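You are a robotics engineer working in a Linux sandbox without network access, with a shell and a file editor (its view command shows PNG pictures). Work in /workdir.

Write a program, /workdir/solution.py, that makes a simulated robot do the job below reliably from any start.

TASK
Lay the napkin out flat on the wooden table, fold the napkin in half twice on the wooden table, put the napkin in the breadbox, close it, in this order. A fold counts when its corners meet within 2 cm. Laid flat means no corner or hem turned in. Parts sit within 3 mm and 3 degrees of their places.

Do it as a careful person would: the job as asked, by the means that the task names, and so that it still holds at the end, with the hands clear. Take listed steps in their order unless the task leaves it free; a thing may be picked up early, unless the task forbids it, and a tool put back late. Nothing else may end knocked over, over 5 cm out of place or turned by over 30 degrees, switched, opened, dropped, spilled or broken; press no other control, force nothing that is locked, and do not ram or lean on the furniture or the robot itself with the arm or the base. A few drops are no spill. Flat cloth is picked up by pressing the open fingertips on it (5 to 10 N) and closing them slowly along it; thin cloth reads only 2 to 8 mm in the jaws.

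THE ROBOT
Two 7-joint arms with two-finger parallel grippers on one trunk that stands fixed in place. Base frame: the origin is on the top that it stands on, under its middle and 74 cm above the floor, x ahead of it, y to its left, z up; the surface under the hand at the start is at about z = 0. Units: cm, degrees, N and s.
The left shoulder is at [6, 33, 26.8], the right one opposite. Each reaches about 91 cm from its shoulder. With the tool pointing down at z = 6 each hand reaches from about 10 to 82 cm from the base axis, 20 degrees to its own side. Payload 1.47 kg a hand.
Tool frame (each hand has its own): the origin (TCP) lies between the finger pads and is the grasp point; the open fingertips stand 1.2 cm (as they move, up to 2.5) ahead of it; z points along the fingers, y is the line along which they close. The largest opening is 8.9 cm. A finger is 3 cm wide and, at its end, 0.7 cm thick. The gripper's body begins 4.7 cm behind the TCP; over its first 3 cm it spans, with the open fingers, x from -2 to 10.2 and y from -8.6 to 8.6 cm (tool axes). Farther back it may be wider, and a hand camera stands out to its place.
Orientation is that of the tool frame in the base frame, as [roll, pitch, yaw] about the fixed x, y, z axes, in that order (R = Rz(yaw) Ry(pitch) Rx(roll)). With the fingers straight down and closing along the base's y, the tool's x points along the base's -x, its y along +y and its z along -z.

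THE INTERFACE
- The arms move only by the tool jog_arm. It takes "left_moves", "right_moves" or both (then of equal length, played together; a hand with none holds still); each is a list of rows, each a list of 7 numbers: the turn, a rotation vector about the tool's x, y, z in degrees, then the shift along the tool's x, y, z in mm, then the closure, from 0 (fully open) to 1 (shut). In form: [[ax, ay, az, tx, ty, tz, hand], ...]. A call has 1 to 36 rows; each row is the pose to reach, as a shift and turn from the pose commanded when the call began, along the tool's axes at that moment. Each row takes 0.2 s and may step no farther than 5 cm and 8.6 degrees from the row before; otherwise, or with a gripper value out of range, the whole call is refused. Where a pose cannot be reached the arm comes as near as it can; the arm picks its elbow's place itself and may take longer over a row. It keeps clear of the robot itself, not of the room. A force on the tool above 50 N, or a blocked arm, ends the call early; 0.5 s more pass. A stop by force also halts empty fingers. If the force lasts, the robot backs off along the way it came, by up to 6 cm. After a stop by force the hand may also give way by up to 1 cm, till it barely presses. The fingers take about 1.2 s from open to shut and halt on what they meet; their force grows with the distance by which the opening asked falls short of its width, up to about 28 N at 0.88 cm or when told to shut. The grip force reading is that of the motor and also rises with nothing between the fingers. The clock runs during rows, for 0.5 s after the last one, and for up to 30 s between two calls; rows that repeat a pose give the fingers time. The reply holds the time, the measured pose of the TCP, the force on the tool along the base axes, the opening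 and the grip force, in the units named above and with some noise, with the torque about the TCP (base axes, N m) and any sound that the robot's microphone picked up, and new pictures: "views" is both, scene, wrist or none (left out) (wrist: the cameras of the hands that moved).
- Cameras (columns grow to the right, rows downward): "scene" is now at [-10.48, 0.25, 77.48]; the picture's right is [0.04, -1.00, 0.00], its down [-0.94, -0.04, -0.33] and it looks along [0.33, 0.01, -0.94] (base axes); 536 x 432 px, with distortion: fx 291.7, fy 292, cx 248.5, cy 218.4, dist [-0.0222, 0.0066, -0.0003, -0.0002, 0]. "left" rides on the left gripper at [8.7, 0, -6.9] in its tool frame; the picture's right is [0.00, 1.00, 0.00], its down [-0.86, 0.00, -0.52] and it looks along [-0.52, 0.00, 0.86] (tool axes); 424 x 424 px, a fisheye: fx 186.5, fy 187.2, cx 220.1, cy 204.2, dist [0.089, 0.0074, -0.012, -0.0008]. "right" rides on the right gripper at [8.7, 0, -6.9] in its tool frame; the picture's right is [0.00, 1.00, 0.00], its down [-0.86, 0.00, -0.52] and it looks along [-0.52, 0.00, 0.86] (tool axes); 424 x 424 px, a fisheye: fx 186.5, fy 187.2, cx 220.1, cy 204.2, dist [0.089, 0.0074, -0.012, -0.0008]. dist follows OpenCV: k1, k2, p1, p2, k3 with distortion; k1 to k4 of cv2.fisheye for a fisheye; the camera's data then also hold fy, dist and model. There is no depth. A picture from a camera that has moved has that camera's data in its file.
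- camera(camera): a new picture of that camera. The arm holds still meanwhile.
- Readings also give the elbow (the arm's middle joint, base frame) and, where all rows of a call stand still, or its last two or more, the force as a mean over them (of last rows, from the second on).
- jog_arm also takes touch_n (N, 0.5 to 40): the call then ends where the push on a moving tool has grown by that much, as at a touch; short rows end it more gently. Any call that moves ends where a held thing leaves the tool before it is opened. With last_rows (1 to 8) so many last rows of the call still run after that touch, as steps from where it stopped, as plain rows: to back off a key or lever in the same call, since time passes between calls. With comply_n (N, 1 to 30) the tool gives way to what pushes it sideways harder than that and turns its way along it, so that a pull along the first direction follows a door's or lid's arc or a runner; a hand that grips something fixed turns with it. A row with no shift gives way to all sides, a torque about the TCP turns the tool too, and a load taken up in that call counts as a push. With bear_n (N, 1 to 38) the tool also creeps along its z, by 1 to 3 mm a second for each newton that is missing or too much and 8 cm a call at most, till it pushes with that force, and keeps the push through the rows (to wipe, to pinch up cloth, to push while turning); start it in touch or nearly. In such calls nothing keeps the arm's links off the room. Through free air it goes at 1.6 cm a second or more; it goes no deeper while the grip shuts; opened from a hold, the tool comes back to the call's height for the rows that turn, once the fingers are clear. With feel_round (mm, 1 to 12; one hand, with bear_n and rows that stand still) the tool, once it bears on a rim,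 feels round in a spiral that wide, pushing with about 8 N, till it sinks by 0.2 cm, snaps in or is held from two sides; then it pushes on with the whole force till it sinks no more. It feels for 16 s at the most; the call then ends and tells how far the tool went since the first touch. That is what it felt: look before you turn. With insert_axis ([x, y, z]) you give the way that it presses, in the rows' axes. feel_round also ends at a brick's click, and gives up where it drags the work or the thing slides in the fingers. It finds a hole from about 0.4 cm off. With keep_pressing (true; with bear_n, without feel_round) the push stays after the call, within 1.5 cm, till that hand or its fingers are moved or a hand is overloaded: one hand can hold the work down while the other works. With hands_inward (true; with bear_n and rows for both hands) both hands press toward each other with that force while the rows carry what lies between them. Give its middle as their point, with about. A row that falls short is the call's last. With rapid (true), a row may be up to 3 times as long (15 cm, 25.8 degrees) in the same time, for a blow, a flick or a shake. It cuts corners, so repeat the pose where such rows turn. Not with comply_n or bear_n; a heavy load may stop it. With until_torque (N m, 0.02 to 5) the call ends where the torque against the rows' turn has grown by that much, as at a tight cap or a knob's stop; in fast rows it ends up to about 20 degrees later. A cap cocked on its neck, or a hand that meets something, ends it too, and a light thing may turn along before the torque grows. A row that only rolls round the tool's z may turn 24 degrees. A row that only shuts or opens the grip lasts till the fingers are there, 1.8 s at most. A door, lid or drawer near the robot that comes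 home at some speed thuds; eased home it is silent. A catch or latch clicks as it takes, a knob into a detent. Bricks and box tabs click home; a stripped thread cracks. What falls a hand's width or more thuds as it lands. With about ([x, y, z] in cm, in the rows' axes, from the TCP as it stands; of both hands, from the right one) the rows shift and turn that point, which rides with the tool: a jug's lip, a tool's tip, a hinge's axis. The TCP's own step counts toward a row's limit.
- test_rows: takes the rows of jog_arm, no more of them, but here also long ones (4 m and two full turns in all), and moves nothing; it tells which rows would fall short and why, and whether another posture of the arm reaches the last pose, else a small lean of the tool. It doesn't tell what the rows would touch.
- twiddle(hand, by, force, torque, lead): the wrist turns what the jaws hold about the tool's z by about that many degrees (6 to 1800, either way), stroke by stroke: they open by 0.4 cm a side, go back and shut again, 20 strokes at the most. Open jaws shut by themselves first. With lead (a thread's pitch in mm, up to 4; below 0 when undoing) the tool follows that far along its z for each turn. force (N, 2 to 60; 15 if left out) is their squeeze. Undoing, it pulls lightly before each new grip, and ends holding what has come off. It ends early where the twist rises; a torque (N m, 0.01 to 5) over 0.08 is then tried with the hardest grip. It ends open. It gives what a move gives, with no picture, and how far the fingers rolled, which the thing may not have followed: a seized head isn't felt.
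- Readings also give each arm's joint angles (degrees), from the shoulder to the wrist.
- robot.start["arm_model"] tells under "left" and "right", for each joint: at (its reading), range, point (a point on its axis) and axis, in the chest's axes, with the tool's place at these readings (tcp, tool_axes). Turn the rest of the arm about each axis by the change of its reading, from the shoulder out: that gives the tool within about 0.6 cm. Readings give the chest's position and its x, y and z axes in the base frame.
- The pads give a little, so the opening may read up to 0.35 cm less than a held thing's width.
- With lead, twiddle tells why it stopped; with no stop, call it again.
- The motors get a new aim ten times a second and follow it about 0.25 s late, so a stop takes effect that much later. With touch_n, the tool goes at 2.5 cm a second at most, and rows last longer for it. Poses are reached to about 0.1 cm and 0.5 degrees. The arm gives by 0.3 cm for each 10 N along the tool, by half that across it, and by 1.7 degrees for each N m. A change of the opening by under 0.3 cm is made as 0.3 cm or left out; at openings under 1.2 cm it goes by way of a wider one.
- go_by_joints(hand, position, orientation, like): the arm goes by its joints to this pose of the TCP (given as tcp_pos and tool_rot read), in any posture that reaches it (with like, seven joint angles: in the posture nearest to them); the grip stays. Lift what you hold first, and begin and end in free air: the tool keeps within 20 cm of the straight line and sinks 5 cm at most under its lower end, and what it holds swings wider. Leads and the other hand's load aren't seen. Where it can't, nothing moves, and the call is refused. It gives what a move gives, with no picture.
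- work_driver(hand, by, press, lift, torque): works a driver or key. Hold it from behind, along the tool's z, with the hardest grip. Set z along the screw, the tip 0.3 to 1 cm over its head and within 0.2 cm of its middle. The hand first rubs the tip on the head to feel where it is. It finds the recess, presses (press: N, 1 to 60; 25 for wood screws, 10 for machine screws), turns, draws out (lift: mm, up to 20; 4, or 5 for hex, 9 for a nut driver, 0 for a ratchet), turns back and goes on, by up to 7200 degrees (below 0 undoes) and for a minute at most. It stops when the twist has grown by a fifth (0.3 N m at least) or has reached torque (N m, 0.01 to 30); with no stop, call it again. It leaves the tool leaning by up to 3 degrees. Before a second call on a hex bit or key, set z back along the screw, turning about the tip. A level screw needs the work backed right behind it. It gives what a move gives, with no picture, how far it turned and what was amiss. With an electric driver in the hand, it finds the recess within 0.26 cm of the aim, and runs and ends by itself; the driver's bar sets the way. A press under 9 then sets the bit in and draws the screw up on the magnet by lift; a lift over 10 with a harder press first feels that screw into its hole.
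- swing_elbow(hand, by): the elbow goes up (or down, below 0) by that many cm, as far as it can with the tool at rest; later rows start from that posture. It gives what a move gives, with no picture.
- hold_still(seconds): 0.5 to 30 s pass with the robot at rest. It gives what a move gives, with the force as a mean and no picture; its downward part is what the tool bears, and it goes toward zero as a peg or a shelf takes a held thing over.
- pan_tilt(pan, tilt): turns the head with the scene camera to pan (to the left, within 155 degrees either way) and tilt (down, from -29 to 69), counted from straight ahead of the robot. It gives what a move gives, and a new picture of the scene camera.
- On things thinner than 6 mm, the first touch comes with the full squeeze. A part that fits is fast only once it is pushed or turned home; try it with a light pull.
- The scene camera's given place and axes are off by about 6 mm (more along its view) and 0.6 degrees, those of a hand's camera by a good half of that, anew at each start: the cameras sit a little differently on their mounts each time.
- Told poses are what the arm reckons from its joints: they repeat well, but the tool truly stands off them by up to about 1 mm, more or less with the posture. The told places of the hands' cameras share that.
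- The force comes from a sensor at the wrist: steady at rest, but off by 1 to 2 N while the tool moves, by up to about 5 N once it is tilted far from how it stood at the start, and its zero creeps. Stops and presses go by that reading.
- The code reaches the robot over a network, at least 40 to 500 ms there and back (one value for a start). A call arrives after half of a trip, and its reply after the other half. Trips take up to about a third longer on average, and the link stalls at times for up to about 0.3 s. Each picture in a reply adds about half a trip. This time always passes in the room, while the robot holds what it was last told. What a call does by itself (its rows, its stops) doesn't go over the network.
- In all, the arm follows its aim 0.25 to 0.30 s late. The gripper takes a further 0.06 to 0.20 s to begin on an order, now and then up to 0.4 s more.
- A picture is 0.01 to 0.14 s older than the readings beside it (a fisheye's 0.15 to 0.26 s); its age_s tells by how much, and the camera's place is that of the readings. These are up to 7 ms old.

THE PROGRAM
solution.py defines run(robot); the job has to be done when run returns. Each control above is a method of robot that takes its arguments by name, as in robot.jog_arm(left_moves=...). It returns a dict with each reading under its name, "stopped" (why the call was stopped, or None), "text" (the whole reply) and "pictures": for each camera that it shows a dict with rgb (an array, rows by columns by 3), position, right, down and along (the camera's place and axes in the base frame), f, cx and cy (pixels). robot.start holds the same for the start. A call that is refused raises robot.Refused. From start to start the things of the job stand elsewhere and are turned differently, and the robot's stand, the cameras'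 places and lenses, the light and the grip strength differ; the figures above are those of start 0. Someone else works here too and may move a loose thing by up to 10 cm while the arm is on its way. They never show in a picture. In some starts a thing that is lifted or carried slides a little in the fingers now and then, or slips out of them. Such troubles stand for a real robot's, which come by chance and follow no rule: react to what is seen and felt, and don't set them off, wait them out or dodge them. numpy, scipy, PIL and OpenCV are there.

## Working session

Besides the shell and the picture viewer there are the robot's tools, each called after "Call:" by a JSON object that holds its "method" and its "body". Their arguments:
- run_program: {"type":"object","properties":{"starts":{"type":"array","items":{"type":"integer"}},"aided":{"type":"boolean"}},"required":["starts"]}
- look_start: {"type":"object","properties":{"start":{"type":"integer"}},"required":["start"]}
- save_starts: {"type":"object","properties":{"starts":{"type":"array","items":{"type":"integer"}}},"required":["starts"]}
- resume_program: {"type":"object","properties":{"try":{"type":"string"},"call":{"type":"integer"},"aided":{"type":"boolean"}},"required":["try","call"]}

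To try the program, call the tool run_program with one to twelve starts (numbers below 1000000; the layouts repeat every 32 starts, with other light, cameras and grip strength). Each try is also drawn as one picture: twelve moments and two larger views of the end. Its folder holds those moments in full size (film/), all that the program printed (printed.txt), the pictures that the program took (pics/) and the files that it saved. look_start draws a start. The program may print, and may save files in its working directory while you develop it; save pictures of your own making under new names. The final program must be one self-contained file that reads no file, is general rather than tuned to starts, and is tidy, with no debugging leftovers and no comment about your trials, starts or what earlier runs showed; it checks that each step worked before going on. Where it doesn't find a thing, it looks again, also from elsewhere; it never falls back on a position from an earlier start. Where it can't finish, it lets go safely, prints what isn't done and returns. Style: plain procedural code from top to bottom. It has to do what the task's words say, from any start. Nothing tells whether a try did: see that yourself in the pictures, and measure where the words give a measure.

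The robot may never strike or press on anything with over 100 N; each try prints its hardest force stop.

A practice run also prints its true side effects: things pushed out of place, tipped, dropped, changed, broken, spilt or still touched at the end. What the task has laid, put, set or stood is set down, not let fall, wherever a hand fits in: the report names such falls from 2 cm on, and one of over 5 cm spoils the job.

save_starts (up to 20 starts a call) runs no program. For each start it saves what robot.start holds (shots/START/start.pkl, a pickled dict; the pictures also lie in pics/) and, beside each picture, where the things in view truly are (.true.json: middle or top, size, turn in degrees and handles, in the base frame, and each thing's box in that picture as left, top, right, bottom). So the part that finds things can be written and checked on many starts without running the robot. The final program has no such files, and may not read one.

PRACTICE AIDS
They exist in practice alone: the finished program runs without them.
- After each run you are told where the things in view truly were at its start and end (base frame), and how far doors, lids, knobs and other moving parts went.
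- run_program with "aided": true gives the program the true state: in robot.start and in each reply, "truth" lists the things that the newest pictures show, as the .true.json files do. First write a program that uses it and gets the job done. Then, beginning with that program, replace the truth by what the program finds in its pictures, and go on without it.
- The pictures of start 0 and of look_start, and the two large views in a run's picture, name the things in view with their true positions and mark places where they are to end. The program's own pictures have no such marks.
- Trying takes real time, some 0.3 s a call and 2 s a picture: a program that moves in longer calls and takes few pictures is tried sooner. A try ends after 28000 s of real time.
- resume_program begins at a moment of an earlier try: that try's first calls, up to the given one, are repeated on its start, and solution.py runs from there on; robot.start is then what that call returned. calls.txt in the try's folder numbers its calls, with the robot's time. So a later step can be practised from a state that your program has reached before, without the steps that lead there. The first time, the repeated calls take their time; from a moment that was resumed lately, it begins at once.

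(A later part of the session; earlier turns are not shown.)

View /tmp/a.png

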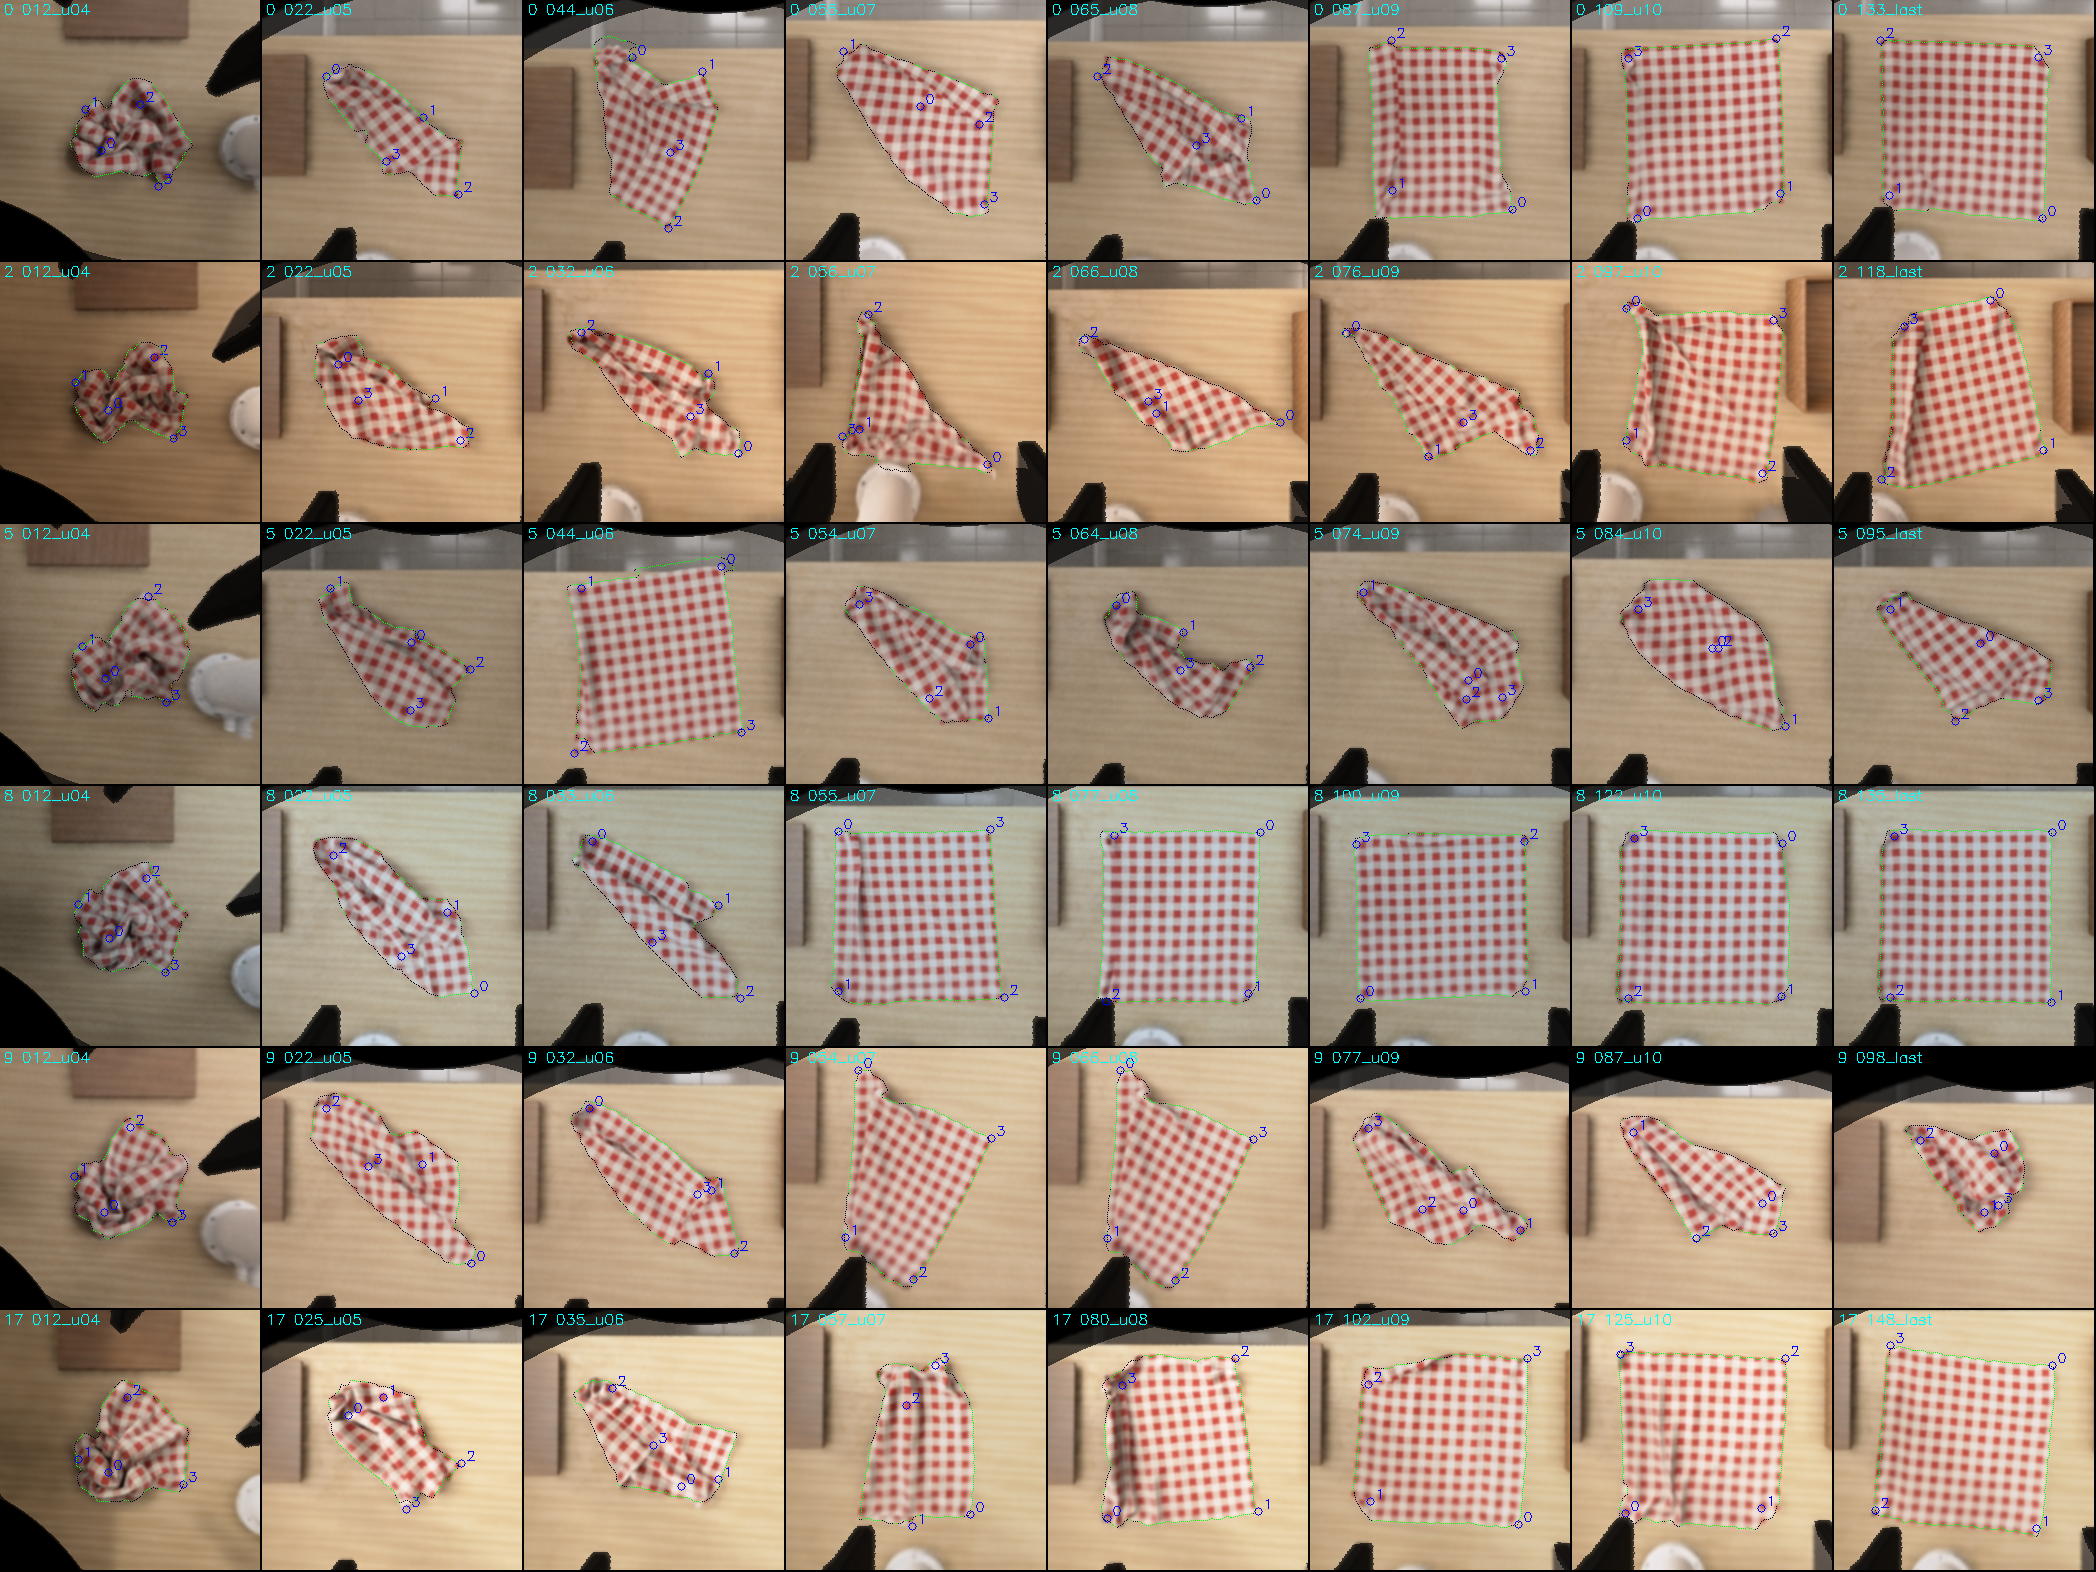

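```bash
cd /workdir/dev; wc -l *.py; cat base.py
```

```text
   200 base.py
   186 base_v1.py
    23 e1.py
    48 e2.py
    84 e3.py
    42 e4.py
    65 e5.py
    54 e6.py
    86 e7.py
   110 e8.py
    39 e9.py
    19 hems.py
   615 main.py
   553 main_v1.py
   605 main_v2.py
    55 mock.py
    13 mont.py
    10 r1.py
    47 r2.py
    57 r3.py
    35 r4.py
    14 raw.py
    17 stages.py
    26 stg.py
    39 t_sq.py
    16 tip.py
    27 tools.py
   135 vbox.py
   141 vbox_v1.py
   163 vis.py
    28 x.py
  3552 total
import time
import numpy as np
import cv2
from scipy.spatial.transform import Rotation as Rot

S = {}
np.set_printoptions(suppress=True, linewidth=200)


def log(*a):
    with open("log.txt", "a") as f:
        print(*a, file=f)

HANDS = ("left", "right")
BASE = {"left": np.array([6.0, 33.0]), "right": np.array([6.0, -33.0])}


def unit(deg):
    return np.array([np.cos(np.radians(deg)), np.sin(np.radians(deg))])


def angle(v):
    return float(np.degrees(np.arctan2(v[1], v[0])))


def wrap(a, period=360.0):
    return (a + period / 2) % period - period / 2


def rotation(pose):
    """pose = [x, y, z, cam, tx, ty]: cam is the bearing of the hand's camera from the fingers, (tx, ty) the lean of the hand's top in degrees."""
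    lean = Rot.from_rotvec([-pose[5], pose[4], 0.0], degrees=True)
    return (lean * Rot.from_euler("z", pose[3], degrees=True)).as_matrix() @ np.diag([1.0, -1.0, -1.0])


def P(xy, z, cam, lean=(0.0, 0.0)):
    return np.array([xy[0], xy[1], z, cam, lean[0], lean[1]], float)


def twist(h, xy, cam):
    return wrap(cam - angle(np.asarray(xy[:2]) - BASE[h]))


def note(r):
    S["n"] = S.get("n", -1) + 1
    if "time_s" in r:
        S["last"] = r
    for h in HANDS:
        if h + "_tcp_pos" in r:
            p = np.array(r[h + "_tcp_pos"], float)
            R = Rot.from_euler("xyz", r[h + "_tool_rot"], degrees=True).as_matrix()
            up = -R[:, 2]
            lean = up[:2] / (np.linalg.norm(up[:2]) + 1e-9) * np.degrees(np.arccos(np.clip(up[2], -1, 1)))
            cam = angle(Rot.from_rotvec([lean[1], -lean[0], 0.0], degrees=True).apply(R[:, 0]))
            tw = twist(h, p, cam)
            roll = r[h + "_joint angles"][6] * (1 if h == "left" else -1)
            S[h] = P(p, p[2], angle(p[:2] - BASE[h]) + roll + wrap(tw - roll), lean)
    if "truth" in r:
        tr = r["truth"]
        for t in (tr["things"] if isinstance(tr, dict) else tr):
            S.setdefault("truth", {})[t["name"]] = t
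    return r


def begin(robot):
    S["robot"] = robot
    note(robot.start)
    S["grip"] = {h: float(np.clip(1 - robot.start[h + "_grip_width"] / 8.9, 0, 1)) if robot.start[h + "_grip_force"] < 10 else 1.0 for h in HANDS}


def rows_for(h, poses, grips):
    p0, R0 = S[h][:3], rotation(S[h])
    return [[*map(float, Rot.from_matrix(R0.T @ rotation(q)).as_rotvec(degrees=True)), *map(float, R0.T @ (q[:3] - p0) * 10), float(g)] for q, g in zip(poses, grips)]


def play(paths, grips=None, views="none", **kw):
    n = len(next(iter(paths.values())))
    grips = grips or {}
    for i in range(0, n, 36):
        args = {}
        for h, poses in paths.items():
            g = np.broadcast_to(grips.get(h, S["grip"][h]), n)[i:i + 36]
            args[h + "_moves"] = rows_for(h, poses[i:i + 36], g)
            S["grip"][h] = float(g[-1])
        r = note(S["robot"].jog_arm(**args, views=views if i + 36 >= n else "none", **kw))
        if r["stopped"]:
            if "touch_n" not in kw:
                log("   STOPPED:", r["stopped"], *((h, S[h].round(0), r[h + "_elbow"], r[h + "_joint angles"]) for h in paths))
            break
    for h in paths:
        e = np.linalg.norm(S[h][:3] - paths[h][-1][:3])
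        if e > 0.6 and not r["stopped"] and "bear_n" not in kw:
            log("   SHORT", h, e, paths[h][-1].round(1), S[h].round(1), [l for l in r["text"].split("\n") if not l.startswith(("left_", "right_", "chest", "head", "time"))])
    return r


def between(h, a, b, t, curved):
    q = a + (b - a) * t
    if curved:
        u, v = a[:2] - BASE[h], b[:2] - BASE[h]
        q[:2] = BASE[h] + unit(angle(u) * (1 - t) + angle(v) * t) * (np.linalg.norm(u) * (1 - t) + np.linalg.norm(v) * t)
    return q


def route(goals, step=4.0, turn=7.5, curved=False):
    goals = {h: (g if isinstance(g, list) else [g]) for h, g in goals.items()}
    cur = {h: S[h] for h in goals}
    paths = {h: [] for h in goals}
    for k in range(max(len(g) for g in goals.values())):
        nxt = {h: g[min(k, len(g) - 1)].copy() for h, g in goals.items()}
        n = 1
        for h, q in nxt.items():
            q[3] = angle(q[:2] - BASE[h]) + twist(h, q, q[3])
            d = 10 * np.diff([between(h, cur[h], q, t, curved) for t in np.linspace(0, 1, 11)], axis=0)
            n = max(n, int(np.ceil(max(np.linalg.norm(d[:, :3], axis=1).max() / step, np.linalg.norm(d[0, 3:]) / turn))))
        for h in goals:
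            paths[h] += [between(h, cur[h], nxt[h], t, curved) for t in np.arange(1, n + 1) / n]
        cur = nxt
    return paths


def move(goals, step=4.0, turn=7.5, curved=False, **kw):
    return play(route(goals, step, turn, curved), **kw)


def shifted(h, dx=0.0, dy=0.0, dz=0.0):
    return S[h] + [dx, dy, dz, 0, 0, 0]


def closure(width):
    return float(np.clip(1 - width / 8.9, 0, 1))


def show(tag, *hands):
    r = S["last"]
    log(f"[{tag}] call={S['n']} t={r.get('time_s')} real={time.time() - S.setdefault('t0', time.time()):.0f}")
    for h in hands:
        log("    ", h, S[h].round(1), *(f"{k}={r.get(h + '_' + k)}" for k in ("force", "grip_width", "joint angles")))


def nap():
    t = S.get("truth", {}).get("napkin")
    if t:
        k = np.array(t["own_corners"])
        d = np.linalg.norm(k[:, None] - k, axis=2)[np.triu_indices(4, 1)]
        log("     napkin", t["own_corners"], t["lies_open"], t["top_z"], "apart", np.sort(d).round(1))
    return t


def lid_truth():
    for name in ("breadbox", "breadbox lid"):
        t = S.get("truth", {}).get(name)
        if t:
            log("     true", name, t.get("centre"), t.get("yaw"), t.get("tilt"), t.get("foot_top_z"))


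def snap(cam, tag="pic"):
    pic = note(S["robot"].camera(camera=cam))["pictures"][cam]
    keep(pic, tag)
    return pic


def keep(pic, tag):
    import pickle
    pickle.dump({"pic": pic, "truth": S.get("truth"), "hands": {h: S[h] for h in HANDS}, "S": {k: S[k] for k in ("mount", "box", "lid", "edge") if k in S}}, open(f"k{S['n']:03d}_{tag}.pkl", "wb"))


def air(h, xy, z, cam):
    """A pose that leans toward the arm's base as far as its reach needs."""
    out = np.asarray(xy[:2], float) - BASE[h]
    r = np.linalg.norm(out)
    for t in range(0, 85):
        c, s = unit(t)
        if np.hypot(r - 24.7 * s - 7.6 * c, z + 24.7 * c - 7.6 * s - 26.8) < 61:
            break
    return P(xy, z, cam, -out / r * t)


def posture(h, pose):
    """Joint angles near the pose with the elbow straight up."""
    out = pose[:2] - BASE[h]
    r = np.linalg.norm(out)
    t = -pose[4:] @ out / r
    c, s = unit(t)
    wr, wz = r - 24.7 * s - 7.6 * c, pose[2] + 24.7 * c - 7.6 * s - 26.8
    d = np.clip(np.hypot(wr, wz), 14, 64.5)
    j4 = 202.9 - np.degrees(np.arccos((29.8**2 + 35.1**2 - d * d) / (2 * 29.8 * 35.1)))
    j2 = np.degrees(np.arctan2(wr, wz) - np.arccos((29.8**2 + d * d - 35.1**2) / (2 * 29.8 * d))) - 10.2
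    side = -1 if h == "left" else 1
    return [float(a) for a in (side * angle(out), j2, 0, j4, 0, 180 - j4 - j2 + t, -side * twist(h, pose, pose[3]))]


def swing(h, pose):
    try:
        r = note(S["robot"].go_by_joints(hand=h, position=[float(a) for a in pose[:3]], orientation=[float(a) for a in Rot.from_matrix(rotation(pose)).as_euler("xyz", degrees=True)], like=posture(h, pose)))
        if r["stopped"]:
            log("   swing stopped", r["stopped"])
    except S["robot"].Refused as e:
        log("   swing refused", h, pose.round(1), e)
        move({h: pose})
```

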